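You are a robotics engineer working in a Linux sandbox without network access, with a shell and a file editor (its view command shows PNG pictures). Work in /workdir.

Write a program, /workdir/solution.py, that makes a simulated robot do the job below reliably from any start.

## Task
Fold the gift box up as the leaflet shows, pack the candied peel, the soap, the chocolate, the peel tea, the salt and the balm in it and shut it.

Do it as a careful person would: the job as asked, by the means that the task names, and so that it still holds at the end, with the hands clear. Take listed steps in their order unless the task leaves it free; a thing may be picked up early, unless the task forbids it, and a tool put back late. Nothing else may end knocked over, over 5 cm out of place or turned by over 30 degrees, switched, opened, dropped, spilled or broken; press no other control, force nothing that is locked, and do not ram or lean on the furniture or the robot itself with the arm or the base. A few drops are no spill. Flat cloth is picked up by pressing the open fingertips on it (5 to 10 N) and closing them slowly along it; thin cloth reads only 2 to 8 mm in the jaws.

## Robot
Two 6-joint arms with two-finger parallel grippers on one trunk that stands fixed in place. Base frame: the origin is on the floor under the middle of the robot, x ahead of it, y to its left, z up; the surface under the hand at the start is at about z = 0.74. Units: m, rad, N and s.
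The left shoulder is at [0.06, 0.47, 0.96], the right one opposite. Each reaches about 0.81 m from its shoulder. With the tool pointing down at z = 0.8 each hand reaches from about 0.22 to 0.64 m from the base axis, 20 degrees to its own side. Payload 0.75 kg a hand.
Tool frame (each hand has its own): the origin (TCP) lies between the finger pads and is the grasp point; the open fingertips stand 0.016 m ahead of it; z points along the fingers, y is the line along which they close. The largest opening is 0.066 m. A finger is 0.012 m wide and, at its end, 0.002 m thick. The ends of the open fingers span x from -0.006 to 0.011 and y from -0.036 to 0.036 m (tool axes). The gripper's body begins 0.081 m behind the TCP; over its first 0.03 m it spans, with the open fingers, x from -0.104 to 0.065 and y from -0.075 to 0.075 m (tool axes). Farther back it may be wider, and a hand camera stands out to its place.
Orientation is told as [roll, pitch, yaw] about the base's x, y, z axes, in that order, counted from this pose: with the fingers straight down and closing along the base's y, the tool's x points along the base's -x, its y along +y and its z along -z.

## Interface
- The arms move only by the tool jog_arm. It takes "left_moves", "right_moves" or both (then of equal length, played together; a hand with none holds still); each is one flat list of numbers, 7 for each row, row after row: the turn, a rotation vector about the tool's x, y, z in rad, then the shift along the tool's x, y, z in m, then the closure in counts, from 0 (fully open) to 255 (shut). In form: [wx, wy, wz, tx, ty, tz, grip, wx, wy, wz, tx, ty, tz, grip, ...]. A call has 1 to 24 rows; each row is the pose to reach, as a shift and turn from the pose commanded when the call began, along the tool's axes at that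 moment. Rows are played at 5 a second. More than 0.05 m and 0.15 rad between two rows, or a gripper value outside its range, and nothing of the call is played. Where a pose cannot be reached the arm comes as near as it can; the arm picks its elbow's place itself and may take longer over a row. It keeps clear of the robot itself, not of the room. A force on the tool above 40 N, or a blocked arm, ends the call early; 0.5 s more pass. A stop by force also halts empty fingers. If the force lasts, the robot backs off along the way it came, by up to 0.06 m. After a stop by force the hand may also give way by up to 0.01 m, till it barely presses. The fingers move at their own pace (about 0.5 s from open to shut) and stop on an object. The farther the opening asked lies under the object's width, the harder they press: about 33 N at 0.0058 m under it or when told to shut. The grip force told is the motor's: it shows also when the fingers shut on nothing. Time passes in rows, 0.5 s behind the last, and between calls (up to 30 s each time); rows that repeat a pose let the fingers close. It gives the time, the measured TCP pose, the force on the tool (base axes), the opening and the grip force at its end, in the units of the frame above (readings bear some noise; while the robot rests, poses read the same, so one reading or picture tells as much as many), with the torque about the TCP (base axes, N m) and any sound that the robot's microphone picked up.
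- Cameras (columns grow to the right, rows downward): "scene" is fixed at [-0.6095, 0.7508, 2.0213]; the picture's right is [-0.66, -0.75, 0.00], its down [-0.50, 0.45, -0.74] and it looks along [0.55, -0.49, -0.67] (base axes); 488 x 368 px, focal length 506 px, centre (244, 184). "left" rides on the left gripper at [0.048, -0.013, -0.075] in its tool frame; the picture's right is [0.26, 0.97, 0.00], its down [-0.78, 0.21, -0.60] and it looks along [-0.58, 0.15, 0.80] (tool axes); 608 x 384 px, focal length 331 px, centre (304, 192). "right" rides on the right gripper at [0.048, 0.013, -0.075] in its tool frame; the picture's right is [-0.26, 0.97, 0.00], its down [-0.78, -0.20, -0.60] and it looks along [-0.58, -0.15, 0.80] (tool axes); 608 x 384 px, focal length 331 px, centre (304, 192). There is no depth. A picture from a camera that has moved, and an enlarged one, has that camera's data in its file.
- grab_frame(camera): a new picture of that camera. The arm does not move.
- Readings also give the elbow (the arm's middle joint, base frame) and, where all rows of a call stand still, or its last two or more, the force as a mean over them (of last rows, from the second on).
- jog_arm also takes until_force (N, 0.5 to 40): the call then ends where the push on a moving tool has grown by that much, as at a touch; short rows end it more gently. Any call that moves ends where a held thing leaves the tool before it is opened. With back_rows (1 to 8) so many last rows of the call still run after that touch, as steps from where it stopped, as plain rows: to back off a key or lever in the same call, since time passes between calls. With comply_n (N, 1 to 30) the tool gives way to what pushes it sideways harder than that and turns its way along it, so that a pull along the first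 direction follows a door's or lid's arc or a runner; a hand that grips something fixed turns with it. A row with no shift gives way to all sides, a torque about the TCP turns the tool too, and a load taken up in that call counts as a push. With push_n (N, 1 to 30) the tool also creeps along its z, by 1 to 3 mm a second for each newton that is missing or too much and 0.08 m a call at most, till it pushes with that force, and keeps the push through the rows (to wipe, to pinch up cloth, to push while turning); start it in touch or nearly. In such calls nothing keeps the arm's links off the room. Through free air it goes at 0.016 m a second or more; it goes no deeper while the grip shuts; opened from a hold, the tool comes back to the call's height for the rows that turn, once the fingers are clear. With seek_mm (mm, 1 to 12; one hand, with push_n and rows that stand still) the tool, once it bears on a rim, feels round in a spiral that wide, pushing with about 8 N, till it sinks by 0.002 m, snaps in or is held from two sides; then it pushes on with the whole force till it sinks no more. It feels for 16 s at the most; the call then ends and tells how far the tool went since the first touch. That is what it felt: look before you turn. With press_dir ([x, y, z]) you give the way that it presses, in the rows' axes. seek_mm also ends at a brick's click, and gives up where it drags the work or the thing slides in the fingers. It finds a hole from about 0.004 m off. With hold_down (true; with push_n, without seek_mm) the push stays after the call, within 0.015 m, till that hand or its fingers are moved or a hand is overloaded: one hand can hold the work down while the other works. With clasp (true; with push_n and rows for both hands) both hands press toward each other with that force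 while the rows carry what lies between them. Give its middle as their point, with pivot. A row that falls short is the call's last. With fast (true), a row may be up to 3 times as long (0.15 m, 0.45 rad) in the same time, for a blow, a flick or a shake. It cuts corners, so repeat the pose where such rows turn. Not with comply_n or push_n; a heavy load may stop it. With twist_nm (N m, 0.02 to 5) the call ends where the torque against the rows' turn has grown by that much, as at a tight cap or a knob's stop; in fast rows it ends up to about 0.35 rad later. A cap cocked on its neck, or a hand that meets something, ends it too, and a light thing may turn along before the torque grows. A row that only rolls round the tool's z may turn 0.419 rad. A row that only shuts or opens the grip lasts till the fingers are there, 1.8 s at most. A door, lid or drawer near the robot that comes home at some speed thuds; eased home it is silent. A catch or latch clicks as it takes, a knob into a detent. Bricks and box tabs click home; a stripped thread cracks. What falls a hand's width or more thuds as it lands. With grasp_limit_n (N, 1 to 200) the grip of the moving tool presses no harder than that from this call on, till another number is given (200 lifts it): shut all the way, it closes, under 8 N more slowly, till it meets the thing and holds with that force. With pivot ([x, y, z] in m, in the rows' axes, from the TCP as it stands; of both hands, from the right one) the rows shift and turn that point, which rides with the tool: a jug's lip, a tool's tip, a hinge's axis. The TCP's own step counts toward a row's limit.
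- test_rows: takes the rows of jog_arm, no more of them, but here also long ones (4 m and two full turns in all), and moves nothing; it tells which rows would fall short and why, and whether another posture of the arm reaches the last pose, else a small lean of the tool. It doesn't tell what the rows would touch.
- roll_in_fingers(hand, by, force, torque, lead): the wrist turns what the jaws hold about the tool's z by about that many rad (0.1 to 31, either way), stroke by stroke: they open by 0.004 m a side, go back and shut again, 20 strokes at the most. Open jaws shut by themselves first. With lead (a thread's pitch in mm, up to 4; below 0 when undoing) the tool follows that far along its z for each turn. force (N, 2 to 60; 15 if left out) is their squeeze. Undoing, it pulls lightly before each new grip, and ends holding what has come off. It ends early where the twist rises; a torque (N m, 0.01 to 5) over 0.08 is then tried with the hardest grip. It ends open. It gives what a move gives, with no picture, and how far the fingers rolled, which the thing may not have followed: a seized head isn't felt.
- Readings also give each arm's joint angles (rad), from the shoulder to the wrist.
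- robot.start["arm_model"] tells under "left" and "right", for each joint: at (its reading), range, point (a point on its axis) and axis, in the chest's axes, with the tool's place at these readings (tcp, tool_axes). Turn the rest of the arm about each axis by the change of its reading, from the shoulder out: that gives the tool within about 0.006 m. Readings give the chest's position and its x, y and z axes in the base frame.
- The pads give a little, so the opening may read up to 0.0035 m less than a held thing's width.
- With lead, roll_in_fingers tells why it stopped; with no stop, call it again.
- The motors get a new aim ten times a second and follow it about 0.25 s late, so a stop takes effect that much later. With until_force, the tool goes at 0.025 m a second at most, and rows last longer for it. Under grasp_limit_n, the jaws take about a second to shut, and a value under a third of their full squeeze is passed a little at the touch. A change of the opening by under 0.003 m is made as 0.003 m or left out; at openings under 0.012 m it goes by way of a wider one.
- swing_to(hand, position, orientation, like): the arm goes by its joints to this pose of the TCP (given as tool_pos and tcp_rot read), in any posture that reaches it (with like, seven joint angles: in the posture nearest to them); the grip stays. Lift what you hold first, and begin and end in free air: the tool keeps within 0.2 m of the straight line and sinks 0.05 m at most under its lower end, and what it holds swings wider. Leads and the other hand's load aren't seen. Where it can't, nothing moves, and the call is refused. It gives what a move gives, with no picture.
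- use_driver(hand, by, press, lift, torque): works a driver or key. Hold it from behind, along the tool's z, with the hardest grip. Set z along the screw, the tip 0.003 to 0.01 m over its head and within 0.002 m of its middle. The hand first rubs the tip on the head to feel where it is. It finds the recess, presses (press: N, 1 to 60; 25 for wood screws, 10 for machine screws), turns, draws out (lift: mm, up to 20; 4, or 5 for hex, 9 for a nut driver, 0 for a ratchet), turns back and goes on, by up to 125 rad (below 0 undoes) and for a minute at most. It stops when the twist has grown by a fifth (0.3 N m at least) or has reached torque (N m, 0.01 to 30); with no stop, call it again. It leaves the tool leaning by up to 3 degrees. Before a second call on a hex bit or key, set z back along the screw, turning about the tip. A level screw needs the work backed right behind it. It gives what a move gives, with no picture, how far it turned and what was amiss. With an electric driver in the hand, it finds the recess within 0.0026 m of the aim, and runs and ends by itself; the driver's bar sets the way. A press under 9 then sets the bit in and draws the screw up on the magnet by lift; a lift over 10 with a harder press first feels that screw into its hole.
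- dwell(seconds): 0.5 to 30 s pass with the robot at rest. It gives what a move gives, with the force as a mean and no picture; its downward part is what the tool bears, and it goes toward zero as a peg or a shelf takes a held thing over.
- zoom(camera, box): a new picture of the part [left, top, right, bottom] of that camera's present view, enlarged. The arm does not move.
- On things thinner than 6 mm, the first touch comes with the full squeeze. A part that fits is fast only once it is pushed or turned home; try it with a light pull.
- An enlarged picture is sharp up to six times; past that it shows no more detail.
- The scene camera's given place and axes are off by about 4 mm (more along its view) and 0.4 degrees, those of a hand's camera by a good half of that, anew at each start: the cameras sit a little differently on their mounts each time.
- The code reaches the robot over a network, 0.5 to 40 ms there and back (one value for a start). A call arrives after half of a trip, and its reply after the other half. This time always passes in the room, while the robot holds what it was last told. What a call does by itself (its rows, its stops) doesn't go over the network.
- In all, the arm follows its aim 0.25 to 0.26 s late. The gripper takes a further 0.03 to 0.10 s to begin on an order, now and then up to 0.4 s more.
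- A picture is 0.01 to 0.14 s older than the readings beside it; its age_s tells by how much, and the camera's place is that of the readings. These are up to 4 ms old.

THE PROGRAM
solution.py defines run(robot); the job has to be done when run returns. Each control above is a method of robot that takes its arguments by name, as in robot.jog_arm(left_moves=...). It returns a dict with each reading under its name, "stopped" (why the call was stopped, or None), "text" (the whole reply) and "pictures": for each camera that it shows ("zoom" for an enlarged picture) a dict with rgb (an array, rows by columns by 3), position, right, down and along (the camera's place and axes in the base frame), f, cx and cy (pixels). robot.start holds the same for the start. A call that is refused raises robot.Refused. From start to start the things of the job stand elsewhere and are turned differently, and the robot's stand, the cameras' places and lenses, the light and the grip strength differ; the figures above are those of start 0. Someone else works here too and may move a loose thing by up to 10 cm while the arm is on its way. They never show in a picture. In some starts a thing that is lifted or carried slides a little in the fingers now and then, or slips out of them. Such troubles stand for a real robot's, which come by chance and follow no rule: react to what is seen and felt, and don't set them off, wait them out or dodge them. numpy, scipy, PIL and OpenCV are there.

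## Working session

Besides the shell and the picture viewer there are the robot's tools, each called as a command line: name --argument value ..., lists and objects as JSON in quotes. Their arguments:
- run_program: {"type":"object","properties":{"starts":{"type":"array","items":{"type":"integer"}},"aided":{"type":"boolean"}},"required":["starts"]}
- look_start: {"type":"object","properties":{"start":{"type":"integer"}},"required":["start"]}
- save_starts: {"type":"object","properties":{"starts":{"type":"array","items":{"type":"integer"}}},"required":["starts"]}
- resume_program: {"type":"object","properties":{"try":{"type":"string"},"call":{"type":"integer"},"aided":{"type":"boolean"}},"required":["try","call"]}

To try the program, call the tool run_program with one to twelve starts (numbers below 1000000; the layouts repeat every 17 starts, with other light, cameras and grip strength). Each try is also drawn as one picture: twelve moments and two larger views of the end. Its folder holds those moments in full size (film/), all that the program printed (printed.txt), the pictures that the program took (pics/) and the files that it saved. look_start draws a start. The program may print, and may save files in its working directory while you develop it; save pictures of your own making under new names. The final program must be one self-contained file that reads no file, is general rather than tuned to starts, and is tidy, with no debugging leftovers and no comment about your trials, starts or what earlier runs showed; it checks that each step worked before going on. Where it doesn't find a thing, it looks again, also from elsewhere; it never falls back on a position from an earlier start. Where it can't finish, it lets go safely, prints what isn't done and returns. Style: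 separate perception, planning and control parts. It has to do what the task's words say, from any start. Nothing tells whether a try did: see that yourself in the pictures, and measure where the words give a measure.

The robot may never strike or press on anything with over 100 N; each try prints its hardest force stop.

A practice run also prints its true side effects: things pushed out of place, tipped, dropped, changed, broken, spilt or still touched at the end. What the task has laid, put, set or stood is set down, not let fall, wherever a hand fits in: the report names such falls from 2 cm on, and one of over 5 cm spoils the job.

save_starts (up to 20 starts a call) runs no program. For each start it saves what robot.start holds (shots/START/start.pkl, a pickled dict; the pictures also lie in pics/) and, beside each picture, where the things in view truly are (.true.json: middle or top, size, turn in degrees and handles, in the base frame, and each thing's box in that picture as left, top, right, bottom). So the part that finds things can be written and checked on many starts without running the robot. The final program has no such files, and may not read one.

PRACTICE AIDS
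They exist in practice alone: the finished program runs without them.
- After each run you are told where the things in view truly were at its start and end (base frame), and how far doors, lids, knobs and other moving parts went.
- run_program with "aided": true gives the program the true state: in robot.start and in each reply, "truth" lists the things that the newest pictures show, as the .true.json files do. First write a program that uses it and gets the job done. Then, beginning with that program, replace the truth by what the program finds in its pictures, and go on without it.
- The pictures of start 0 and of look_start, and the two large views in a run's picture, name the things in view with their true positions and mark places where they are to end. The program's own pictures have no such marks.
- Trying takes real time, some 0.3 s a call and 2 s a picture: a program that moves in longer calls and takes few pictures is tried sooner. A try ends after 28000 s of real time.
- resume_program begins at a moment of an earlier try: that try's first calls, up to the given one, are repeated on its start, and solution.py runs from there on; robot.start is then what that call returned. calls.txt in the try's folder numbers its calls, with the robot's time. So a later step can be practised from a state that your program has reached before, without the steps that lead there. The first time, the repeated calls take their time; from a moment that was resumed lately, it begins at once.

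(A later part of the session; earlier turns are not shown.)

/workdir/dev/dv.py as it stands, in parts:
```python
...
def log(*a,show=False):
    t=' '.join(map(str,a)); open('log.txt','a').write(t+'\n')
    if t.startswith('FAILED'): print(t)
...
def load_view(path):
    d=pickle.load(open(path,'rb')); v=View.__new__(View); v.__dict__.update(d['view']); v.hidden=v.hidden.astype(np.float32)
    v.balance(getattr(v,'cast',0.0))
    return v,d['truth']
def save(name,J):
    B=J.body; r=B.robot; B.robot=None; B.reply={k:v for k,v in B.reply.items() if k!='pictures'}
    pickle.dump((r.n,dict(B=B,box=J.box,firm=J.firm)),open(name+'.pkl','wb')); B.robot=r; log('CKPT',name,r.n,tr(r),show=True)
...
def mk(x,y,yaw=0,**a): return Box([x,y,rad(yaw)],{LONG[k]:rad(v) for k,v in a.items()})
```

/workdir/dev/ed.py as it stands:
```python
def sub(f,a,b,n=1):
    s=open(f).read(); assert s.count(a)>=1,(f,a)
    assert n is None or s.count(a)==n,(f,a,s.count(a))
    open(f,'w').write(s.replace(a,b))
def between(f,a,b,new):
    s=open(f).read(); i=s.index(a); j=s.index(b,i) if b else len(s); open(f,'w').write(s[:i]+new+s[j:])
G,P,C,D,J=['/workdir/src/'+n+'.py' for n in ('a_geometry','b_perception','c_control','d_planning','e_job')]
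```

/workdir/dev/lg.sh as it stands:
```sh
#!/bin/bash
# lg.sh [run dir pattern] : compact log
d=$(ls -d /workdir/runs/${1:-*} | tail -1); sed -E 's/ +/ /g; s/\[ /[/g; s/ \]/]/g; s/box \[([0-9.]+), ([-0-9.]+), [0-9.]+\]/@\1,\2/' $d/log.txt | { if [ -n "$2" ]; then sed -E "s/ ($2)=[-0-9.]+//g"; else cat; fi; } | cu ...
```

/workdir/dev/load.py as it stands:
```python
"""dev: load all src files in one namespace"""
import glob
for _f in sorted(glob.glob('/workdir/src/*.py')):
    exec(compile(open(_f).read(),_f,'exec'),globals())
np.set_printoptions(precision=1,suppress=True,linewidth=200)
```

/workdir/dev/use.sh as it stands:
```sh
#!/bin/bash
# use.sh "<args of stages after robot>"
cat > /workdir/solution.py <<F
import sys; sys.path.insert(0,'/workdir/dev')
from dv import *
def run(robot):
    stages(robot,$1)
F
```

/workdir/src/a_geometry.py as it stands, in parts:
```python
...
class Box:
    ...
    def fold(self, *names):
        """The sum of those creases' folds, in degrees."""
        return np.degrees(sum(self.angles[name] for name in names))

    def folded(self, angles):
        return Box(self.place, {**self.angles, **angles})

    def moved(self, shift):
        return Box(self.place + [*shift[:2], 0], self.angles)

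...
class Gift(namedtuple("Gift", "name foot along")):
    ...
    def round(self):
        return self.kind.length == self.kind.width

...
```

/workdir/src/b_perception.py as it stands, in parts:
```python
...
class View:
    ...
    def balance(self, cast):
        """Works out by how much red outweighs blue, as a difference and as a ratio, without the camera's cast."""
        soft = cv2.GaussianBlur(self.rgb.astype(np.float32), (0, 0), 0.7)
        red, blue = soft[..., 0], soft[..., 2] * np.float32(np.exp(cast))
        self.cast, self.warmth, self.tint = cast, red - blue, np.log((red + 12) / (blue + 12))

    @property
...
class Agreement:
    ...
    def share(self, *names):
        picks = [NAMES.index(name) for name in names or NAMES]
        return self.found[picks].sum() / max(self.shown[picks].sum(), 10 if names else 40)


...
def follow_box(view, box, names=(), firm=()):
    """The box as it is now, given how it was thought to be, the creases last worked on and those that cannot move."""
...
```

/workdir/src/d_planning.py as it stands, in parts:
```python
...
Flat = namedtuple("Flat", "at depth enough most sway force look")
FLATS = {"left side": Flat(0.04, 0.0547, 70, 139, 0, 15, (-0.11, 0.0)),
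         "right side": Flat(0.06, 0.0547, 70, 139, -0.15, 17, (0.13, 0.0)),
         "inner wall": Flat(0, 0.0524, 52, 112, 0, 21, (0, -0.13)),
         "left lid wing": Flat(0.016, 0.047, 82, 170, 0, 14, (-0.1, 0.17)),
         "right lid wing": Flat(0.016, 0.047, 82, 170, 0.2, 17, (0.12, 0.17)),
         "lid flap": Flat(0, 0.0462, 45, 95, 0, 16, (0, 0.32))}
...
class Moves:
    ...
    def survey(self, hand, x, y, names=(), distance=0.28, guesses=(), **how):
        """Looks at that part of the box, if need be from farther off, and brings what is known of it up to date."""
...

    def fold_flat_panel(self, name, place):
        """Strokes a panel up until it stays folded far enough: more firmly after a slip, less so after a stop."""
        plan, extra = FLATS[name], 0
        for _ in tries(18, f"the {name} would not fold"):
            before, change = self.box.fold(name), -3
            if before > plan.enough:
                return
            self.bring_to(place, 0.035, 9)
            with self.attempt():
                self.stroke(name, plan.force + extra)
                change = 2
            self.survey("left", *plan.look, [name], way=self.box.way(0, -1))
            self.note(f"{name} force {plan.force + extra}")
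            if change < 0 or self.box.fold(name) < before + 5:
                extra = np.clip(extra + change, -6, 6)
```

```bash
cd /workdir/dev && python3 - <<'E'
from dv import *
ims=[]
for f in '095_start211/view1335 089_start108/view0089 091_start202/view0130 086_start6/view0155 089_start109/view0240 095_start209/view0715'.split():
    v,t=load_view('/workdir/runs/'+f+'.pkl'); im=v.rgb.copy()
    m=(v.rgb[...,0]>235)&(v.hidden==0)
    s=(np.indices(m.shape).sum(0)%6<2)
    im[m&(v.tint<0.23)&(v.tint>0.15)&s]=(0,200,0); im[m&(v.tint<0.15)&(v.tint>0.1)&s]=(0,0,255); im[m&(v.tint<0.1)&s]=(255,0,0)
    ims.append(im)
Image.fromarray(np.vstack([np.hstack(ims[:3]),np.hstack(ims[3:])])).resize((1368,576)).save('/workdir/m.png')
E
```

```text
(no output)
```

View /workdir/m.png

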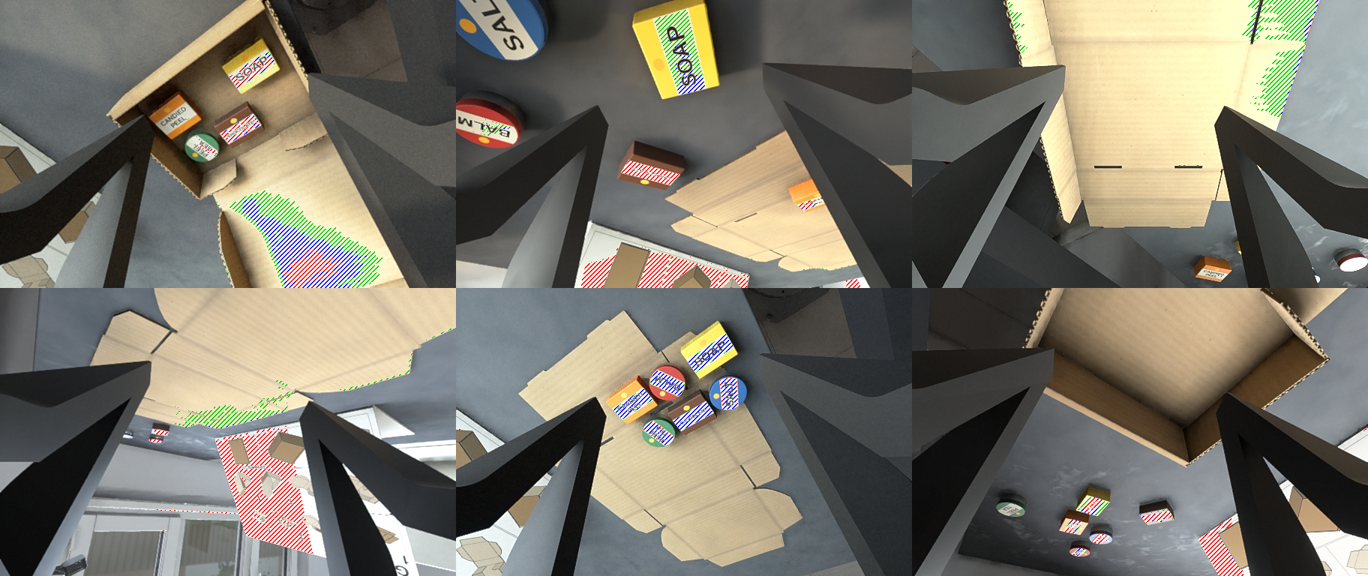

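```bash
cd /workdir/dev && cat > an_fit.py <<'E'
from dv import *
import glob,sys
from multiprocessing import Pool
# refit every flat-panel survey from the state before it
def cases():
  for d in sorted(glob.glob('/workdir/runs/'+sys.argv[1])):
    prev=None
    for l in open(d+'/log.txt'):
        m=re.match(r'\[(\d+)\] ([^:]+): \(([-\d.]+),([-\d.]+),([-\d.]+)\) (.*)sh=',l)
        if not m: continue
        box=mk(float(m[3])/1000,float(m[4])/1000,float(m[5]),**{k:float(v) for k,v in re.findall(r'(\w+)=(-?\d+)',m[6])})
        f=re.match(r'(.*) force',m[2])
        if f and prev: yield d+f'/view{int(m[1]):04d}.pkl',f[1],box
        prev=box
def one(c):
    f,name,box=c; v,t=load_view(f); T={x['name']:x for x in t}
    if 'gift box '+name not in T: return None
    true=T['gift box '+name]['now']; b,a=follow_box(v,box.moved(vec(0.003,0.003)).folded({name:rad(min(true+25,88))}),[name])
    return f[14:-4],name,true,round(b.fold(name)),round(a.share(),2)
if __name__=='__main__':
    cv2.setNumThreads(1)
    with Pool() as p: R=[r for r in p.map(one,list(cases())) if r]
    e=np.array([r[3]-r[2] for r in R]); print(len(R),np.percentile(abs(e),[50,90,99]),np.mean([r[4] for r in R]))
    for r in R:
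        if abs(r[3]-r[2])>7: print(r)
E
python3 an_fit.py '09[35]*' && python3 - <<'E'
from ed import *
sub(P,'''        self.cast, self.warmth, self.tint = cast, red - blue, np.log((red + 12) / (blue + 12))
''','''        tint = np.log((red + 12) / (blue + 12))
        unbleached = np.minimum(tint * np.clip(1 + (red - 228) / 17, 1, 2), CARD_TINT)
        self.cast, self.warmth, self.tint = cast, red - blue, np.maximum(tint, unbleached)
''')
E
python3 an_fit.py '09[35]*'
```

```text
215 [ 2.2  8.8 17. ] 0.927767441860465
('093_start200/view0163', 'left side', 79.9, 87, np.float64(0.66))
('093_start200/view0561', 'left lid wing', 0.2, 15, np.float64(1.0))
('093_start200/view0683', 'right lid wing', 90.4, 83, np.float64(0.94))
('093_start200/view0726', 'lid flap', 53.6, 64, np.float64(0.83))
('093_start203/view0123', 'left side', 79.0, 88, np.float64(0.7))
('093_start203/view0234', 'right side', 75.4, 83, np.float64(0.86))
('093_start203/view0551', 'left lid wing', 19.5, 28, np.float64(0.88))
('093_start203/view0610', 'right lid wing', 15.3, 27, np.float64(0.89))
('093_start203/view0643', 'right lid wing', 89.1, 82, np.float64(0.91))
('093_start204/view0272', 'right side', 60.9, 88, np.float64(0.83))
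('095_start202/view0152', 'left side', 75.5, 87, np.float64(0.69))
('095_start202/view0269', 'right side', 70.6, 83, np.float64(0.86))
('095_start206/view0132', 'left side', 74.1, 88, np.float64(0.73))
('095_start206/view0658', 'left lid wing', 0.0, 8, np.float64(0.93))
('095_start206/view0676', 'left lid wing', 0.0, 15, np.float64(0.99))
('095_start206/view0695', 'left lid wing', 0.0, 15, np.float64(0.97))
('095_start206/view0712', 'left lid wing', 0.0, 9, np.float64(1.0))
('095_start206/view0743', 'left lid wing', 6.8, 14, np.float64(0.94))
('095_start206/view0809', 'right lid wing', 5.0, 13, np.float64(0.98))
('095_start206/view0860', 'right lid wing', 92.9, 84, np.float64(0.94))
('095_start206/view0905', 'lid flap', 43.7, 61, np.float64(0.86))
('095_start207/view0140', 'left side', 78.8, 86, np.float64(0.69))
('095_start208/view0765', 'right lid wing', 0.1, 12, np.float64(0.82))
('095_start208/view0793', 'right lid wing', 0.1, 11, np.float64(0.82))
('095_start209/view0138', 'left side', 79.3, 88, np.float64(0.68))
('095_start211/view0145', 'left side', 80.1, 88, np.float64(0.8))
('095_start211/view0629', 'left lid wing', 0.8, 8, np.float64(0.99))
('095_start211/view0652', 'left lid wing', 0.8, 11, np.float64(0.99))
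('095_start211/view0670', 'left lid wing', 0.8, 12, np.float64(0.97))
('095_start211/view0690', 'left lid wing', 0.8, 8, np.float64(1.0))
('095_start211/view0741', 'left lid wing', 0.4, 13, np.float64(0.99))
('095_start211/view0806', 'left lid wing', 0.4, 15, np.float64(0.98))
('095_start211/view0827', 'left lid wing', 0.4, 12, np.float64(0.99))
('095_start211/view0849', 'left lid wing', 0.4, 8, np.float64(0.98))
('095_start211/view0870', 'left lid wing', 0.4, 12, np.float64(0.99))
('095_start211/view0938', 'left lid wing', 0.6, 9, np.float64(0.96))
('095_start211/view0970', 'left lid wing', 29.4, 89, np.float64(0.92))
215 [ 2.2  8.8 15. ] 0.9280465116279069
('093_start200/view0163', 'left side', 79.9, 87, np.float64(0.66))
('093_start200/view0561', 'left lid wing', 0.2, 15, np.float64(1.0))
('093_start200/view0683', 'right lid wing', 90.4, 83, np.float64(0.94))
('093_start200/view0726', 'lid flap', 53.6, 64, np.float64(0.83))
('093_start202/view0133', 'left side', 73.4, 88, np.float64(0.68))
('093_start203/view0123', 'left side', 79.0, 88, np.float64(0.7))
('093_start203/view0234', 'right side', 75.4, 83, np.float64(0.86))
('093_start203/view0551', 'left lid wing', 19.5, 28, np.float64(0.88))
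('093_start203/view0610', 'right lid wing', 15.3, 26, np.float64(0.9))
('093_start203/view0643', 'right lid wing', 89.1, 82, np.float64(0.91))
('093_start204/view0272', 'right side', 60.9, 88, np.float64(0.83))
('095_start202/view0152', 'left side', 75.5, 87, np.float64(0.69))
('095_start202/view0269', 'right side', 70.6, 83, np.float64(0.86))
('095_start206/view0132', 'left side', 74.1, 88, np.float64(0.73))
('095_start206/view0658', 'left lid wing', 0.0, 8, np.float64(0.97))
('095_start206/view0676', 'left lid wing', 0.0, 15, np.float64(0.99))
('095_start206/view0695', 'left lid wing', 0.0, 15, np.float64(0.97))
('095_start206/view0712', 'left lid wing', 0.0, 9, np.float64(1.0))
('095_start206/view0743', 'left lid wing', 6.8, 14, np.float64(0.94))
('095_start206/view0809', 'right lid wing', 5.0, 13, np.float64(0.99))
('095_start206/view0860', 'right lid wing', 92.9, 84, np.float64(0.94))
('095_start207/view0140', 'left side', 78.8, 86, np.float64(0.69))
('095_start208/view0742', 'right lid wing', 0.1, 11, np.float64(0.83))
('095_start208/view0765', 'right lid wing', 0.1, 12, np.float64(0.82))
('095_start208/view0793', 'right lid wing', 0.1, 10, np.float64(0.82))
('095_start209/view0138', 'left side', 79.3, 88, np.float64(0.68))
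('095_start211/view0145', 'left side', 80.1, 88, np.float64(0.8))
('095_start211/view0629', 'left lid wing', 0.8, 8, np.float64(0.99))
('095_start211/view0652', 'left lid wing', 0.8, 11, np.float64(0.99))
('095_start211/view0670', 'left lid wing', 0.8, 12, np.float64(0.97))
('095_start211/view0690', 'left lid wing', 0.8, 8, np.float64(1.0))
('095_start211/view0741', 'left lid wing', 0.4, 13, np.float64(0.99))
('095_start211/view0806', 'left lid wing', 0.4, 15, np.float64(0.98))
('095_start211/view0827', 'left lid wing', 0.4, 12, np.float64(0.99))
('095_start211/view0849', 'left lid wing', 0.4, 8, np.float64(0.98))
('095_start211/view0870', 'left lid wing', 0.4, 12, np.float64(0.99))
('095_start211/view0938', 'left lid wing', 0.6, 9, np.float64(0.96))
```

```bash
cd /workdir/dev && python3 - <<'E'
from ed import *
sub(D,'15, (-0.11, 0.0))','15, (-0.1, 0.0))')
sub(D,'17, (0.13, 0.0))','17, (0.1, 0.0))')
sub(D,'17, (0.12, 0.17))','17, (0.1, 0.17))')
sub(D,'''            self.survey("left", *plan.look, [name], way=self.box.way(0, -1))
''','''            self.check_fold(name, before)
''')
sub(D,'''    def fold_flat_panel(''','''    def check_fold(self, name, before):
        """Looks at a stroked panel from where its edge tells its fold best, and trusts no more than the stroke gave."""
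        (x, y), most = FLATS[name].look, self.box.angles[name] + rad(15)
        self.survey("left", x * np.interp(before, (5, 40), (1.5, 0.6)), y, [name], way=self.box.way(0, -1))
        self.box = self.box.folded({name: min(self.box.angles[name], most)})

    def fold_flat_panel(''')
E
cd .. && dev/use.sh "None"
```

```text
(no output)
```

run_program --starts '[211,205,208,207,212,213]' --aided true

```text
start 211: the program ran to its end; ended at 1666 s after 1067 calls; force stops 0; side effects: none; picture: runs/098_start211/film.png
truly, at the start (base frame, m): gift box middle [0.458, 0.067, 0.741], turned 0.0 degrees; candied peel middle [0.298, -0.204, 0.749], turned -103.0 degrees; gift box inside top [0.458, 0.069, 0.743], turned 0.0 degrees; soap middle [0.438, -0.287, 0.749], turned -113.0 degrees; chocolate middle [0.573, -0.278, 0.748], turned -107.0 degrees; peel tea middle [0.328, -0.335, 0.749], turned -109.0 degrees; salt middle [0.45, -0.369, 0.749], turned -99.0 degrees; balm middle [0.543, -0.412, 0.748], turned -53.0 degrees; gift box left front ear middle [0.333, -0.04, 0.741], turned to -0.0 degrees (shut 90.0, open 0.0); gift box left side middle [0.334, 0.068, 0.741], turned to 0.0 degrees (shut 90.0, open 0.0); gift box front wall middle [0.457, -0.042, 0.741], turned to -0.0 degrees (shut 90.0, open 0.0); gift box wall top middle [0.457, -0.073, 0.741], turned to -0.0 degrees (shut 90.0, open 0.0); gift box inner wall middle [0.457, -0.103, 0.741], turned to -0.0 degrees (shut 90.0, open 0.0); gift box left back ear middle [0.334, 0.175, 0.741], turned to 0.0 degrees (shut 90.0, open 0.0); gift box back wall middle [0.458, 0.176, 0.741], turned to -0.0 degrees (shut 90.0, open 0.0); gift box right front ear middle [0.581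, -0.041, 0.741], turned to -0.0 degrees (shut 90.0, open 0.0)
truly, at the end (base frame, m): gift box middle [0.367, -0.019, 0.741], turned 0.0 degrees; candied peel middle [0.42, -0.044, 0.752], turned 180.0 degrees; gift box inside top [0.367, -0.017, 0.743], turned 0.0 degrees; soap middle [0.311, -0.044, 0.752], turned -180.0 degrees; chocolate middle [0.369, 0.013, 0.751], turned 180.0 degrees; peel tea middle [0.426, 0.013, 0.752], turned 163.0 degrees; salt middle [0.312, 0.013, 0.752], turned -115.0 degrees; gift box wall top middle [0.366, -0.097, 0.797], turned to 79.1 degrees (shut 90.0, open 0.0); gift box front wall middle [0.366, -0.1, 0.769], turned to 89.6 degrees (shut 90.0, open 0.0); gift box inner wall middle [0.366, -0.093, 0.771], turned to 100.1 degrees (shut 90.0, open 0.0); gift box back wall middle [0.368, 0.064, 0.769], turned to 87.8 degrees (shut 90.0, open 0.0); gift box left back ear middle [0.3, 0.06, 0.769], turned to 89.7 degrees (shut 90.0, open 0.0); gift box right back ear middle [0.435, 0.059, 0.769], turned to 89.8 degrees (shut 90.0, open 0.0); gift box lid middle [0.367, -0.011, 0.794], turned to 93.8 degrees (shut 90.0, open 0.0); gift box left side middle [0.27, -0.018, 0.769], turned to 89.5 degrees (shut 90.0, open 0.0); gift box right side middle [0.464, -0.019, 0.769], turned to 89.5 degrees (shut 90.0, open 0.0)
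truly, parts that move: gift box left front ear turns from 90 (shut) to 0 (open) degrees: -0 at the start, -27.8 to 154.5 on the way, 89.6 at the end; gift box left side turns from 90 (shut) to 0 (open) degrees: 0 at the start, 0 to 147.7 on the way, 89.5 at the end; gift box front wall turns from 90 (shut) to 0 (open) degrees: -0 at the start, -4.2 to 90.6 on the way, 89.6 at the end; gift box wall top turns from 90 (shut) to 0 (open) degrees: -0 at the start, -0.2 to 80.7 on the way, 79.1 at the end; gift box inner wall turns from 90 (shut) to 0 (open) degrees: -0 at the start, -0 to 132.1 on the way, 100.1 at the end; gift box left back ear turns from 90 (shut) to 0 (open) degrees: 0 at the start, -27.8 to 155.3 on the way, 89.7 at the end; gift box back wall turns from 90 (shut) to 0 (open) degrees: -0 at the start, -1.4 to 90.5 on the way, 87.8 at the end; gift box right front ear turns from 90 (shut) to 0 (open) degrees: -0 at the start, -39.6 to 149.2 on the way, 89.6 at the end

start 205: the program ran to its end; ended at 1531 s after 951 calls; force stops 1, the hardest at 40 N; side effects: gift box right dust is still touched; picture: runs/098_start205/film.png
truly, at the start (base frame, m): gift box middle [0.421, 0.021, 0.741], turned 11.0 degrees; candied peel middle [0.346, -0.233, 0.749], turned -97.0 degrees; gift box inside top [0.421, 0.022, 0.743], turned 11.0 degrees; soap middle [0.449, -0.249, 0.749], turned -114.0 degrees; chocolate middle [0.554, -0.25, 0.748], turned -62.0 degrees; peel tea middle [0.351, -0.367, 0.749], turned -64.0 degrees; salt middle [0.451, -0.364, 0.749], turned -63.0 degrees; balm middle [0.546, -0.335, 0.748], turned -86.0 degrees; gift box left side middle [0.299, -0.003, 0.741], turned to 0.0 degrees (shut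 90.0, open 0.0); gift box left back ear middle [0.279, 0.103, 0.741], turned to 0.0 degrees (shut 90.0, open 0.0); gift box left front ear middle [0.32, -0.109, 0.741], turned to -0.0 degrees (shut 90.0, open 0.0); gift box back wall middle [0.4, 0.128, 0.741], turned to -0.0 degrees (shut 90.0, open 0.0); gift box front wall middle [0.442, -0.087, 0.741], turned to -0.0 degrees (shut 90.0, open 0.0); gift box wall top middle [0.448, -0.117, 0.741], turned to -0.0 degrees (shut 90.0, open 0.0); gift box left lid wing middle [0.269, 0.212, 0.741], turned to 0.0 degrees (shut 90.0, open 0.0); gift box inner wall middle [0.453, -0.147, 0.741], turned to -0.0 degrees (shut 90.0, open 0.0)
truly, at the end (base frame, m): gift box middle [0.316, -0.165, 0.741], turned 23.0 degrees; candied peel middle [0.361, -0.14, 0.752], turned -167.0 degrees; gift box inside top [0.315, -0.163, 0.743], turned 23.0 degrees; soap middle [0.252, -0.179, 0.752], turned -154.0 degrees; chocolate middle [0.292, -0.111, 0.751], turned 21.0 degrees; peel tea middle [0.349, -0.093, 0.752], turned -96.0 degrees; salt middle [0.236, -0.138, 0.752], turned -60.0 degrees; balm middle [0.308, -0.151, 0.751], turned -111.0 degrees; gift box right lid wing middle [0.357, -0.029, 0.867], turned to 93.6 degrees (shut 90.0, open 0.0); gift box right back ear middle [0.348, -0.066, 0.769], turned to 87.6 degrees (shut 90.0, open 0.0); gift box lid middle [0.266, -0.045, 0.86], turned to 27.7 degrees (shut 90.0, open 0.0); gift box back wall middle [0.278, -0.074, 0.763], turned to 51.7 degrees (shut 90.0, open 0.0); gift box lid flap middle [0.267, -0.048, 0.951], turned to 57.2 degrees (shut 90.0, open 0.0); gift box right side middle [0.405, -0.128, 0.769], turned to 89.2 degrees (shut 90.0, open 0.0);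 gift box left back ear middle [0.223, -0.117, 0.77], turned to 86.6 degrees (shut 90.0, open 0.0); gift box left lid wing middle [0.189, -0.099, 0.867], turned to 89.1 degrees (shut 90.0, open 0.0)
truly, parts that move: gift box left side turns from 90 (shut) to 0 (open) degrees: 0 at the start, 0 to 148.3 on the way, 88.8 at the end; gift box left back ear turns from 90 (shut) to 0 (open) degrees: 0 at the start, -28.6 to 155.1 on the way, 86.6 at the end; gift box left front ear turns from 90 (shut) to 0 (open) degrees: -0 at the start, -28.2 to 154.8 on the way, 88.7 at the end; gift box back wall turns from 90 (shut) to 0 (open) degrees: -0 at the start, -0.6 to 90.5 on the way, 51.7 at the end; gift box front wall turns from 90 (shut) to 0 (open) degrees: -0 at the start, -2.8 to 90.5 on the way, 76.6 at the end; gift box wall top turns from 90 (shut) to 0 (open) degrees: -0 at the start, -0.2 to 86.6 on the way, 57.1 at the end; gift box left lid wing turns from 90 (shut) to 0 (open) degrees: 0 at the start, 0 to 151.6 on the way, 89.1 at the end; gift box inner wall turns from 90 (shut) to 0 (open) degrees: -0 at the start, -0.1 to 129.8 on the way, 62.1 at the end
FAILED 951 the box was lost from sight

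start 208: the program ran to its end; ended at 1786 s after 1148 calls; force stops 0; side effects: none; picture: runs/098_start208/film.png
truly, at the start (base frame, m): gift box middle [0.423, 0.055, 0.741], turned 22.0 degrees; candied peel middle [0.307, -0.187, 0.749], turned -95.0 degrees; gift box inside top [0.422, 0.057, 0.743], turned 22.0 degrees; soap middle [0.443, -0.245, 0.749], turned -67.0 degrees; chocolate middle [0.544, -0.182, 0.748], turned -108.0 degrees; peel tea middle [0.327, -0.365, 0.749], turned -91.0 degrees; salt middle [0.472, -0.333, 0.749], turned -110.0 degrees; balm middle [0.607, -0.383, 0.748], turned -98.0 degrees; gift box left side middle [0.307, 0.009, 0.741], turned to 0.0 degrees (shut 90.0, open 0.0); gift box left back ear middle [0.268, 0.109, 0.741], turned to 0.0 degrees (shut 90.0, open 0.0); gift box left front ear middle [0.347, -0.091, 0.741], turned to -0.0 degrees (shut 90.0, open 0.0); gift box back wall middle [0.382, 0.157, 0.741], turned to -0.0 degrees (shut 90.0, open 0.0); gift box front wall middle [0.463, -0.046, 0.741], turned to -0.0 degrees (shut 90.0, open 0.0); gift box wall top middle [0.474, -0.075, 0.741], turned to -0.0 degrees (shut 90.0, open 0.0); gift box left lid wing middle [0.237, 0.214, 0.741], turned to 0.0 degrees (shut 90.0, open 0.0); gift box inner wall middle [0.486, -0.103, 0.741], turned to -0.0 degrees (shut 90.0, open 0.0)
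truly, at the end (base frame, m): gift box middle [0.358, -0.022, 0.741], turned 0.0 degrees; candied peel middle [0.413, -0.047, 0.752], turned -180.0 degrees; gift box inside top [0.358, -0.02, 0.743], turned 0.0 degrees; soap middle [0.301, -0.049, 0.752], turned -180.0 degrees; chocolate middle [0.356, 0.013, 0.751], turned -180.0 degrees; peel tea middle [0.418, 0.009, 0.752], turned -52.0 degrees; salt middle [0.303, 0.007, 0.752], turned -128.0 degrees; gift box wall top middle [0.357, -0.1, 0.797], turned to 79.5 degrees (shut 90.0, open 0.0); gift box front wall middle [0.357, -0.103, 0.769], turned to 89.6 degrees (shut 90.0, open 0.0); gift box inner wall middle [0.357, -0.096, 0.771], turned to 99.6 degrees (shut 90.0, open 0.0); gift box lid flap middle [0.357, -0.092, 0.768], turned to 85.7 degrees (shut 90.0, open 0.0); gift box back wall middle [0.358, 0.061, 0.769], turned to 87.8 degrees (shut 90.0, open 0.0); gift box left back ear middle [0.291, 0.057, 0.769], turned to 89.7 degrees (shut 90.0, open 0.0); gift box right back ear middle [0.426, 0.056, 0.769], turned to 89.6 degrees (shut 90.0, open 0.0); gift box lid middle [0.358, -0.014, 0.794], turned to 94.1 degrees (shut 90.0, open 0.0); gift box left side middle [0.261, -0.021, 0.769], turned to 89.6 degrees (shut 90.0, open 0.0)
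truly, parts that move: gift box left side turns from 90 (shut) to 0 (open) degrees: 0 at the start, 0 to 147.9 on the way, 89.6 at the end; gift box left back ear turns from 90 (shut) to 0 (open) degrees: 0 at the start, -27.8 to 155 on the way, 89.7 at the end; gift box left front ear turns from 90 (shut) to 0 (open) degrees: -0 at the start, -27.8 to 155.4 on the way, 89.6 at the end; gift box back wall turns from 90 (shut) to 0 (open) degrees: -0 at the start, -0.8 to 90.5 on the way, 87.8 at the end; gift box front wall turns from 90 (shut) to 0 (open) degrees: -0 at the start, -3 to 90.5 on the way, 89.6 at the end; gift box wall top turns from 90 (shut) to 0 (open) degrees: -0 at the start, -0.2 to 81.4 on the way, 79.5 at the end; gift box left lid wing turns from 90 (shut) to 0 (open) degrees: 0 at the start, 0 to 156.3 on the way, 91.5 at the end; gift box inner wall turns from 90 (shut) to 0 (open) degrees: -0 at the start, -0 to 133.3 on the way, 99.6 at the end

start 207: the program ran to its end; ended at 1545 s after 971 calls; force stops 0; side effects: none; picture: runs/098_start207/film.png
truly, at the start (base frame, m): gift box middle [0.419, 0.076, 0.741], turned -19.0 degrees; candied peel middle [0.336, -0.234, 0.749], turned -115.0 degrees; gift box inside top [0.42, 0.078, 0.743], turned -19.0 degrees; soap middle [0.477, -0.219, 0.749], turned -124.0 degrees; chocolate middle [0.555, -0.181, 0.748], turned -68.0 degrees; peel tea middle [0.368, -0.338, 0.749], turned -103.0 degrees; salt middle [0.475, -0.369, 0.749], turned -107.0 degrees; balm middle [0.556, -0.395, 0.748], turned -84.0 degrees; gift box front wall middle [0.384, -0.027, 0.741], turned to -0.0 degrees (shut 90.0, open 0.0); gift box left front ear middle [0.267, 0.015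, 0.741], turned to -0.0 degrees (shut 90.0, open 0.0); gift box wall top middle [0.374, -0.056, 0.741], turned to -0.0 degrees (shut 90.0, open 0.0); gift box left side middle [0.302, 0.117, 0.741], turned to 0.0 degrees (shut 90.0, open 0.0); gift box inner wall middle [0.364, -0.085, 0.741], turned to -0.0 degrees (shut 90.0, open 0.0); gift box right front ear middle [0.501, -0.066, 0.741], turned to -0.0 degrees (shut 90.0, open 0.0); gift box back wall middle [0.455, 0.18, 0.741], turned to -0.0 degrees (shut 90.0, open 0.0); gift box right side middle [0.537, 0.036, 0.741], turned to 0.0 degrees (shut 90.0, open 0.0)
truly, at the end (base frame, m): gift box middle [0.357, -0.022, 0.741], turned 0.0 degrees; candied peel middle [0.413, -0.048, 0.752], turned -179.0 degrees; gift box inside top [0.357, -0.021, 0.743], turned 0.0 degrees; soap middle [0.303, -0.05, 0.752], turned -177.0 degrees; chocolate middle [0.363, 0.012, 0.751], turned 1.0 degrees; peel tea middle [0.417, 0.009, 0.752], turned -96.0 degrees; salt middle [0.301, 0.007, 0.752], turned -120.0 degrees; gift box wall top middle [0.357, -0.101, 0.797], turned to 79.4 degrees (shut 90.0, open 0.0); gift box front wall middle [0.357, -0.104, 0.769], turned to 89.6 degrees (shut 90.0, open 0.0); gift box inner wall middle [0.357, -0.097, 0.771], turned to 99.7 degrees (shut 90.0, open 0.0); gift box lid flap middle [0.357, -0.093, 0.769], turned to 85.9 degrees (shut 90.0, open 0.0); gift box back wall middle [0.358, 0.06, 0.769], turned to 87.8 degrees (shut 90.0, open 0.0); gift box left back ear middle [0.29, 0.056, 0.769], turned to 89.8 degrees (shut 90.0, open 0.0); gift box right back ear middle [0.425, 0.056, 0.769], turned to 89.8 degrees (shut 90.0, open 0.0); gift box lid middle [0.357, -0.015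, 0.794], turned to 94.0 degrees (shut 90.0, open 0.0); gift box left side middle [0.261, -0.022, 0.769], turned to 89.6 degrees (shut 90.0, open 0.0)
truly, parts that move: gift box front wall turns from 90 (shut) to 0 (open) degrees: -0 at the start, -2.7 to 90.6 on the way, 89.6 at the end; gift box left front ear turns from 90 (shut) to 0 (open) degrees: -0 at the start, -25.1 to 155.9 on the way, 89.6 at the end; gift box wall top turns from 90 (shut) to 0 (open) degrees: -0 at the start, -0.2 to 81.2 on the way, 79.4 at the end; gift box left side turns from 90 (shut) to 0 (open) degrees: 0 at the start, 0 to 146.8 on the way, 89.6 at the end; gift box inner wall turns from 90 (shut) to 0 (open) degrees: -0 at the start, -0 to 130.7 on the way, 99.7 at the end; gift box right front ear turns from 90 (shut) to 0 (open) degrees: -0 at the start, -38.6 to 149.5 on the way, 89.6 at the end; gift box back wall turns from 90 (shut) to 0 (open) degrees: -0 at the start, -1 to 90.5 on the way, 87.8 at the end; gift box right side turns from 90 (shut) to 0 (open) degrees: 0 at the start, 0 to 150.7 on the way, 88.8 at the end

start 212: the program ran to its end; ended at 1799 s after 1136 calls; force stops 0; side effects: none; picture: runs/098_start212/film.png
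truly, at the start (base frame, m): gift box middle [0.42, 0.064, 0.741], turned 25.0 degrees; candied peel middle [0.322, -0.166, 0.749], turned -49.0 degrees; gift box inside top [0.419, 0.066, 0.743], turned 25.0 degrees; soap middle [0.422, -0.227, 0.749], turned -117.0 degrees; chocolate middle [0.535, -0.246, 0.748], turned -99.0 degrees; salt middle [0.431, -0.378, 0.749], turned -131.0 degrees; balm middle [0.665, -0.231, 0.748], turned -74.0 degrees; gift box left side middle [0.307, 0.013, 0.741], turned to 0.0 degrees (shut 90.0, open 0.0); gift box left front ear middle [0.352, -0.085, 0.741], turned to -0.0 degrees (shut 90.0, open 0.0); gift box left back ear middle [0.262, 0.11, 0.741], turned to 0.0 degrees (shut 90.0, open 0.0); gift box front wall middle [0.465, -0.035, 0.741], turned to -0.0 degrees (shut 90.0, open 0.0); gift box back wall middle [0.374, 0.164, 0.741], turned to -0.0 degrees (shut 90.0, open 0.0); gift box wall top middle [0.478, -0.063, 0.741], turned to -0.0 degrees (shut 90.0, open 0.0); gift box inner wall middle [0.491, -0.09, 0.741], turned to -0.0 degrees (shut 90.0, open 0.0); gift box left lid wing middle [0.226, 0.214, 0.741], turned to 0.0 degrees (shut 90.0, open 0.0); gift box lid middle [0.331, 0.258, 0.741], turned to -0.0 degrees (shut 90.0, open 0.0)
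truly, at the end (base frame, m): gift box middle [0.363, -0.022, 0.741], turned 0.0 degrees; candied peel middle [0.421, -0.047, 0.752], turned -180.0 degrees; gift box inside top [0.363, -0.021, 0.743], turned 0.0 degrees; soap middle [0.311, -0.048, 0.752], turned -179.0 degrees; chocolate middle [0.365, 0.011, 0.751], turned -180.0 degrees; peel tea middle [0.422, 0.009, 0.752], turned -57.0 degrees; salt middle [0.304, 0.007, 0.752], turned -145.0 degrees; balm middle [0.362, -0.047, 0.751], turned -101.0 degrees; gift box wall top middle [0.363, -0.101, 0.797], turned to 89.3 degrees (shut 90.0, open 0.0); gift box front wall middle [0.363, -0.104, 0.769], turned to 89.5 degrees (shut 90.0, open 0.0); gift box inner wall middle [0.363, -0.097, 0.77], turned to 89.9 degrees (shut 90.0, open 0.0); gift box lid flap middle [0.363, -0.092, 0.769], turned to 86.1 degrees (shut 90.0, open 0.0); gift box back wall middle [0.363, 0.06, 0.769], turned to 87.8 degrees (shut 90.0, open 0.0); gift box left back ear middle [0.296, 0.056, 0.769], turned to 89.6 degrees (shut 90.0, open 0.0); gift box right back ear middle [0.431, 0.056, 0.769], turned to 89.5 degrees (shut 90.0, open 0.0); gift box lid middle [0.363, -0.015, 0.795], turned to 93.7 degrees (shut 90.0, open 0.0)
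truly, parts that move: gift box left side turns from 90 (shut) to 0 (open) degrees: 0 at the start, 0 to 148.5 on the way, 89.6 at the end; gift box left front ear turns from 90 (shut) to 0 (open) degrees: -0 at the start, -28.8 to 155.2 on the way, 89.6 at the end; gift box left back ear turns from 90 (shut) to 0 (open) degrees: 0 at the start, -29.2 to 155 on the way, 89.6 at the end; gift box front wall turns from 90 (shut) to 0 (open) degrees: -0 at the start, -3.4 to 90.5 on the way, 89.5 at the end; gift box back wall turns from 90 (shut) to 0 (open) degrees: -0 at the start, -0.3 to 90.5 on the way, 87.8 at the end; gift box wall top turns from 90 (shut) to 0 (open) degrees: -0 at the start, -0.5 to 91.3 on the way, 89.3 at the end; gift box inner wall turns from 90 (shut) to 0 (open) degrees: -0 at the start, -0 to 136.7 on the way, 89.9 at the end; gift box left lid wing turns from 90 (shut) to 0 (open) degrees: 0 at the start, 0 to 153 on the way, 89.9 at the end

start 213: the program ran to its end; ended at 1678 s after 1050 calls; force stops 0; side effects: none; picture: runs/098_start213/film.png
truly, at the start (base frame, m): gift box middle [0.442, 0.071, 0.741], turned 15.0 degrees; candied peel middle [0.345, -0.164, 0.749], turned -108.0 degrees; gift box inside top [0.442, 0.073, 0.743], turned 15.0 degrees; soap middle [0.423, -0.224, 0.749], turned -83.0 degrees; chocolate middle [0.505, -0.253, 0.748], turned -48.0 degrees; peel tea middle [0.316, -0.251, 0.749], turned -110.0 degrees; salt middle [0.44, -0.331, 0.749], turned -97.0 degrees; balm middle [0.534, -0.349, 0.748], turned -82.0 degrees; gift box left side middle [0.322, 0.039, 0.741], turned to 0.0 degrees (shut 90.0, open 0.0); gift box left front ear middle [0.35, -0.065,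 0.741], turned to -0.0 degrees (shut 90.0, open 0.0); gift box left back ear middle [0.294, 0.143, 0.741], turned to 0.0 degrees (shut 90.0, open 0.0); gift box front wall middle [0.471, -0.034, 0.741], turned to -0.0 degrees (shut 90.0, open 0.0); gift box back wall middle [0.414, 0.177, 0.741], turned to -0.0 degrees (shut 90.0, open 0.0); gift box wall top middle [0.479, -0.064, 0.741], turned to -0.0 degrees (shut 90.0, open 0.0); gift box inner wall middle [0.486, -0.094, 0.741], turned to -0.0 degrees (shut 90.0, open 0.0); gift box right side middle [0.562, 0.103, 0.741], turned to 0.0 degrees (shut 90.0, open 0.0)
truly, at the end (base frame, m): gift box middle [0.361, -0.018, 0.741], turned -1.0 degrees; candied peel middle [0.415, -0.042, 0.752], turned -180.0 degrees; gift box inside top [0.361, -0.016, 0.743], turned -1.0 degrees; soap middle [0.304, -0.046, 0.752], turned -179.0 degrees; chocolate middle [0.359, 0.016, 0.751], turned 0.0 degrees; peel tea middle [0.417, 0.014, 0.752], turned 179.0 degrees; salt middle [0.305, 0.011, 0.752], turned -116.0 degrees; balm middle [0.361, -0.042, 0.751], turned -97.0 degrees; gift box wall top middle [0.36, -0.096, 0.797], turned to 79.1 degrees (shut 90.0, open 0.0); gift box front wall middle [0.36, -0.099, 0.769], turned to 89.6 degrees (shut 90.0, open 0.0); gift box inner wall middle [0.36, -0.092, 0.771], turned to 100.1 degrees (shut 90.0, open 0.0); gift box back wall middle [0.362, 0.065, 0.769], turned to 87.8 degrees (shut 90.0, open 0.0); gift box left back ear middle [0.294, 0.061, 0.769], turned to 89.8 degrees (shut 90.0, open 0.0); gift box right back ear middle [0.429, 0.06, 0.769], turned to 89.6 degrees (shut 90.0, open 0.0); gift box lid middle [0.361, -0.011, 0.794], turned to 94.1 degrees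 (shut 90.0, open 0.0); gift box left side middle [0.264, -0.017, 0.769], turned to 89.6 degrees (shut 90.0, open 0.0)
truly, parts that move: gift box left side turns from 90 (shut) to 0 (open) degrees: 0 at the start, 0 to 147.2 on the way, 89.6 at the end; gift box left front ear turns from 90 (shut) to 0 (open) degrees: -0 at the start, -26.1 to 154.8 on the way, 89.6 at the end; gift box left back ear turns from 90 (shut) to 0 (open) degrees: 0 at the start, -26.4 to 155.1 on the way, 89.8 at the end; gift box front wall turns from 90 (shut) to 0 (open) degrees: -0 at the start, -2.2 to 90.6 on the way, 89.6 at the end; gift box back wall turns from 90 (shut) to 0 (open) degrees: -0 at the start, -0.7 to 90.5 on the way, 87.8 at the end; gift box wall top turns from 90 (shut) to 0 (open) degrees: -0 at the start, -0.2 to 80.9 on the way, 79.1 at the end; gift box inner wall turns from 90 (shut) to 0 (open) degrees: -0 at the start, -0 to 132.3 on the way, 100.1 at the end; gift box right side turns from 90 (shut) to 0 (open) degrees: 0 at the start, 0 to 150.9 on the way, 89.1 at the end
```

```bash
cd /workdir && dev/lg.sh 098_start205 'RBE|LBE|RFE|LFE|RS|LS' | grep -vE "touch|paused|held [0-9]|level|skimmed|rolled|glance|picked|down:" | sed -n '/front held/,$p' | cut -c1-200
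```

```text
[464] front held: (364.1,24.0,0.7) IW=60 sh=0.96 | @0.365,0.021 y0 t0
[473] gripped: L w=0.0 sq=3 F=18 e=[1.5 -2.9 -0.] R w=2.4 sq=24 F=2 e=[-1. 0.2 -2.5] | 
[479] raised: L w=0.0 sq=4 F=18 e=[1.9 -3. -0.] R w=2.0 sq=24 F=16 e=[-3.5 -0.1 -8.] | 
[485] front raised: (365.3,24.1,1.0) FW=38 IW=51 sh=0.98 | @0.365,0.02 y0 t0 IW=50.7
[491] ready: L w=0.0 sq=4 F=18 e=[1.9 -2.9 0.2] R w=66.0 sq=0 F=8 e=[0.4 0.5 -0.1] | 
[492] up [365.2 26.8 16.7]: L w=0.0 sq=4 F=19 e=[2.3 -2.4 0.1] R w=66.0 sq=0 F=18 e=[1.8 -1.3 3.] | 
[494] formed [8 80]: L w=0.0 sq=4 F=21 e=[3.1 -1.4 -0.1] R w=42.2 sq=2 F=5 e=[-2.1 1.3 -1.2] | 
[495] formed [13 105]: L w=0.0 sq=4 F=20 e=[3.3 -1.4 -0.2] R w=31.8 sq=3 F=20 e=[-0.9 1.8 1.8] | 
 STOP 496 stopped in row 1 (right hand): the held thing left the tool; the commanded pose is now the
[497] formed [25 120]: L w=0.0 sq=3 F=19 e=[3.4 -1.5 -0.2] R w=22.6 sq=5 F=18 e=[-0.8 2.5 1.7] | 
[498] formed [60 120]: L w=0.0 sq=4 F=19 e=[3.4 -1.5 -0.2] R w=13.6 sq=21 F=18 e=[-0.5 4.7 2.6] | 
[500] squeezed: L w=0.0 sq=4 F=20 e=[3.4 -1.5 -0.2] R w=12.4 sq=17 F=19 e=[-0.5 4.1 2.5] | 
[506] seen: L w=66.0 sq=0 F=9 e=[1.2 0.4 1.3] R w=11.6 sq=15 F=7 e=[1. 1.2 -0.1] | 
[512] squeeze 30 push 15: L w=0.0 sq=4 F=19 e=[0.6 -1.4 1.3] R w=8.2 sq=24 F=15 e=[1.1 0.7 -0.2] | 
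[514] squeeze 14 push 24: L w=0.0 sq=4 F=27 e=[0.4 -1.3 1.] R w=8.4 sq=15 F=7 e=[1.1 0.8 -0.2] | 
 SOUND 516 click, click
[516] squeeze 8 push 29: L w=0.0 sq=4 F=28 e=[0.3 -0. -0.7] R w=9.0 sq=9 F=9 e=[1.1 1.3 -0.2] | 
[518] squeeze 5 push 32: L w=0.0 sq=4 F=32 e=[-0.1 2. -2.3] R w=9.4 sq=6 F=8 e=[0.9 0.9 0.3] | 
[528] front: (368.6,31.1,2.0) FW=91 WT=83 IW=95 sh=0.88 | @0.37,0.027 y1 t0 FW=89.5 WT=84.9 IW=94.3
CKPT fold_front 528 @0.37,0.027 y1 t0 FW=89.5 WT=84.9 IW=94.3
[535] gripped: L w=2.2 sq=15 F=3 e=[-0. 0.7 -1.8] | 
[575] left lid wing force 14: (416.4,30.5,-0.9) FW=90 WT=85 IW=95 LW=11 sh=0.95 | @0.417,0.024 y-2 t0 LW=7.1
[589] left lid wing force 14: (418.7,29.2,-1.2) FW=90 WT=85 IW=95 LW=36 sh=0.90 | @0.419,0.022 y-2 t0 LW=32.7
[606] left lid wing force 14: (423.3,25.9,-1.7) FW=90 WT=85 IW=95 LW=90 sh=0.89 | @0.424,0.02 y-2 t0 LW=89.3
[633] right lid wing force 17: (421.2,25.2,-0.7) FW=90 WT=85 IW=95 RW=9 LW=90 sh=0.99 | @0.421,0.02 y-1 t0 RW=7.5 LW=89.2
[648] right lid wing force 17: (418.2,25.0,1.0) FW=90 WT=85 IW=95 RW=31 LW=90 sh=0.99 | @0.418,0.02 y0 t0 RW=30 LW=89.2
[663] right lid wing force 17: (418.0,24.1,1.3) FW=90 WT=85 IW=95 RW=62 LW=90 sh=0.92 | @0.418,0.02 y0 t0 RW=62.2 LW=89.2
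[682] right lid wing force 17: (415.7,22.4,1.1) FW=90 WT=85 IW=95 RW=94 LW=90 sh=0.91 | @0.416,0.019 y1 t0 RW=93.9 LW=89.2
[711] lid flap force 16: (417.2,18.3,1.3) FW=90 WT=85 IW=95 RW=93 LW=91 FLAP=25 sh=0.96 | @0.418,0.014 y1 t0 WT=84.8 RW=93.8 LW=89.2 FLAP=24
[726] lid flap force 16: (417.6,19.3,1.1) FW=90 WT=85 IW=95 RW=93 LW=89 FLAP=63 sh=0.96 | @0.418,0.014 y1 t0 WT=84.8 RW=93.8 LW=89.2 FLAP=57.5
CKPT crease_lid 726 @0.418,0.014 y1 t0 WT=84.8 RW=93.8 LW=89.2 FLAP=57.5
[738] gripped: L w=2.2 sq=14 F=2 e=[-1.3 1.3 -4.7] | 
[756] gripped: L w=2.2 sq=15 F=8 e=[1. -1.9 -0.4] R w=0.0 sq=19 F=16 e=[-0.3 0.1 -2.3] | 
[759] lifted: L w=2.2 sq=15 F=10 e=[2.7 4. -1.6] R w=0.0 sq=19 F=15 e=[-0.4 0.2 -2.3] | 
[762] let go: L w=26.2 sq=0 F=5 e=[1.2 -1. 0.8] R w=0.0 sq=18 F=15 e=[-0.4 0.2 -2.3] | 
[765] under: L w=0.0 sq=19 F=12 e=[3.7 5.1 -1.6] R w=0.0 sq=19 F=15 e=[-0.3 0.2 -2.3] | 
[767] wall 30 36: L w=0.0 sq=19 F=10 e=[2.4 2.8 -1.7] R w=0.0 sq=19 F=16 e=[-0.3 0.1 -2.3] | 
[769] wall 45 33: L w=0.0 sq=19 F=6 e=[3.9 2. -0.7] R w=0.0 sq=19 F=16 e=[-0.2 -0. -2.3] | 
[771] wall 60 32: L w=0.0 sq=18 F=8 e=[4.1 1.7 1.] R w=0.0 sq=19 F=16 e=[-0.2 0.1 -2.3] | 
[773] wall 75 30: L w=0.0 sq=19 F=8 e=[3.7 2.2 -2.4] R w=0.0 sq=19 F=16 e=[-0.2 0.1 -2.3] | 
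[776] wall 90 28: L w=0.0 sq=18 F=8 e=[4.5 2.9 -0.3] R w=0.0 sq=18 F=16 e=[-0.2 0.1 -2.3] | 
[777] held: L w=0.0 sq=19 F=7 e=[4.4 2.9 -0.3] R w=0.0 sq=19 F=15 e=[-0.2 0.1 -2.3] | 
[783] back wall: (359.1,-21.5,1.3) FW=90 WT=85 IW=95 BW=44 LID=8 RW=95 LW=89 FLAP=63 sh=0.75 | @0.359,-0.024 y0 t0 FW=89.5 WT=84.8 IW=94.4 LID=9.8 RW=93.8 LW=89.1 FLAP=57.9
CKPT raise_back_wall 783 @0.359,-0.024 y0 t0 FW=89.5 WT=84.8 IW=94.4 LID=9.8 RW=93.8 LW=89.1 FLAP=57.9
[787] packed []: (358.9,-21.1,1.2) FW=90 WT=85 IW=95 BW=44 LID=8 RW=95 LW=89 FLAP=63 sh=0.93 | @0.359,-0.024 y0 t0 FW=89.5 WT=84.8 IW=94.4 FLAP=57.9
[813] packed [('cand', [54.0, -24.0])]: (358.8,-22.8,1.0) FW=90 WT=85 IW=95 BW=44 LID=8 RW=95 LW=89 FLAP=63 sh=0.95 | @0.359,-0.026 y0 t0 FW=89.5 WT=84.8 IW=94.4 FLAP=57.9
[834] packed [('cand', [54.0, -24.0]), ('soap', [-56.0, -24.0])]: (358.9,-22.7,1.0) FW=90 WT=85 IW=95 BW=44 LID=8 RW=95 LW=89 FLAP=63 sh=0.95 | @0.359,-0.026 y0 t0 FW=89.5 WT=84.8 IW=94.4 FLAP=57.9
[859] packed [('cand', [54.0, -24.0]), ('choc', [-1.0, 29.0]), ('soap', [-56.0, -24.0])]: (359.1,-22.7,1.0) FW=90 WT=85 IW=95 BW=44 LID=8 RW=95 LW=89 FLAP=63 sh=0.95 | @0.359,-0.026 y0 t0 FW=89.5 WT=8
[885] packed [('peel', [56.0, 29.0]), ('choc', [-0.0, 29.0]), ('cand', [54.0, -25.0]), ('soap', [-55.0, -24.0])]: (359.0,-22.9,1.0) FW=90 WT=85 IW=95 BW=44 LID=8 RW=95 LW=89 FLAP=63 sh=0.94 | @0.359,-
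[909] packed [('salt', [-58.0, 29.0]), ('peel', [56.0, 28.0]), ('cand', [54.0, -26.0]), ('choc', [-0.0, 28.0]), ('soap', [-55.0, -25.0])]: (357.8,-21.2,0.3) FW=90 WT=85 IW=95 BW=44 LID=8 RW=96 LW=89 F
[931] packed [('salt', [-58.0, 29.0]), ('peel', [56.0, 29.0]), ('balm', [-0.0, -22.0]), ('choc', [-0.0, 29.0]), ('cand', [54.0, -25.0]), ('soap', [-56.0, -26.0])]: (358.0,-21.6,0.3) FW=90 WT=85 IW=95 
CKPT pack 931 @0.358,-0.024 y-1 t0 FW=89.5 WT=84.8 IW=94.4 FLAP=57.9
[941] tilted: L w=0.0 sq=19 F=10 e=[4.6 1.5 0.2] R w=0.0 sq=0 F=18 e=[-1. -0.4 -2.3] | 
[945] POOR FIT 0.18 (277.8,-28.0,172.2) FW=90 WT=85 IW=95 BW=86 LID=50 RW=96 LW=89 FLAP=63
[948] POOR FIT 0.32 (305.9,-103.1,-66.8) FW=90 WT=85 IW=95 BW=89 LID=41 RW=97 LW=89 FLAP=62
[951] POOR FIT 0.36 (310.6,-113.2,-66.6) FW=90 WT=85 IW=95 BW=89 LID=39 RW=97 LW=89 FLAP=62
FAILED 951 the box was lost from sight
```

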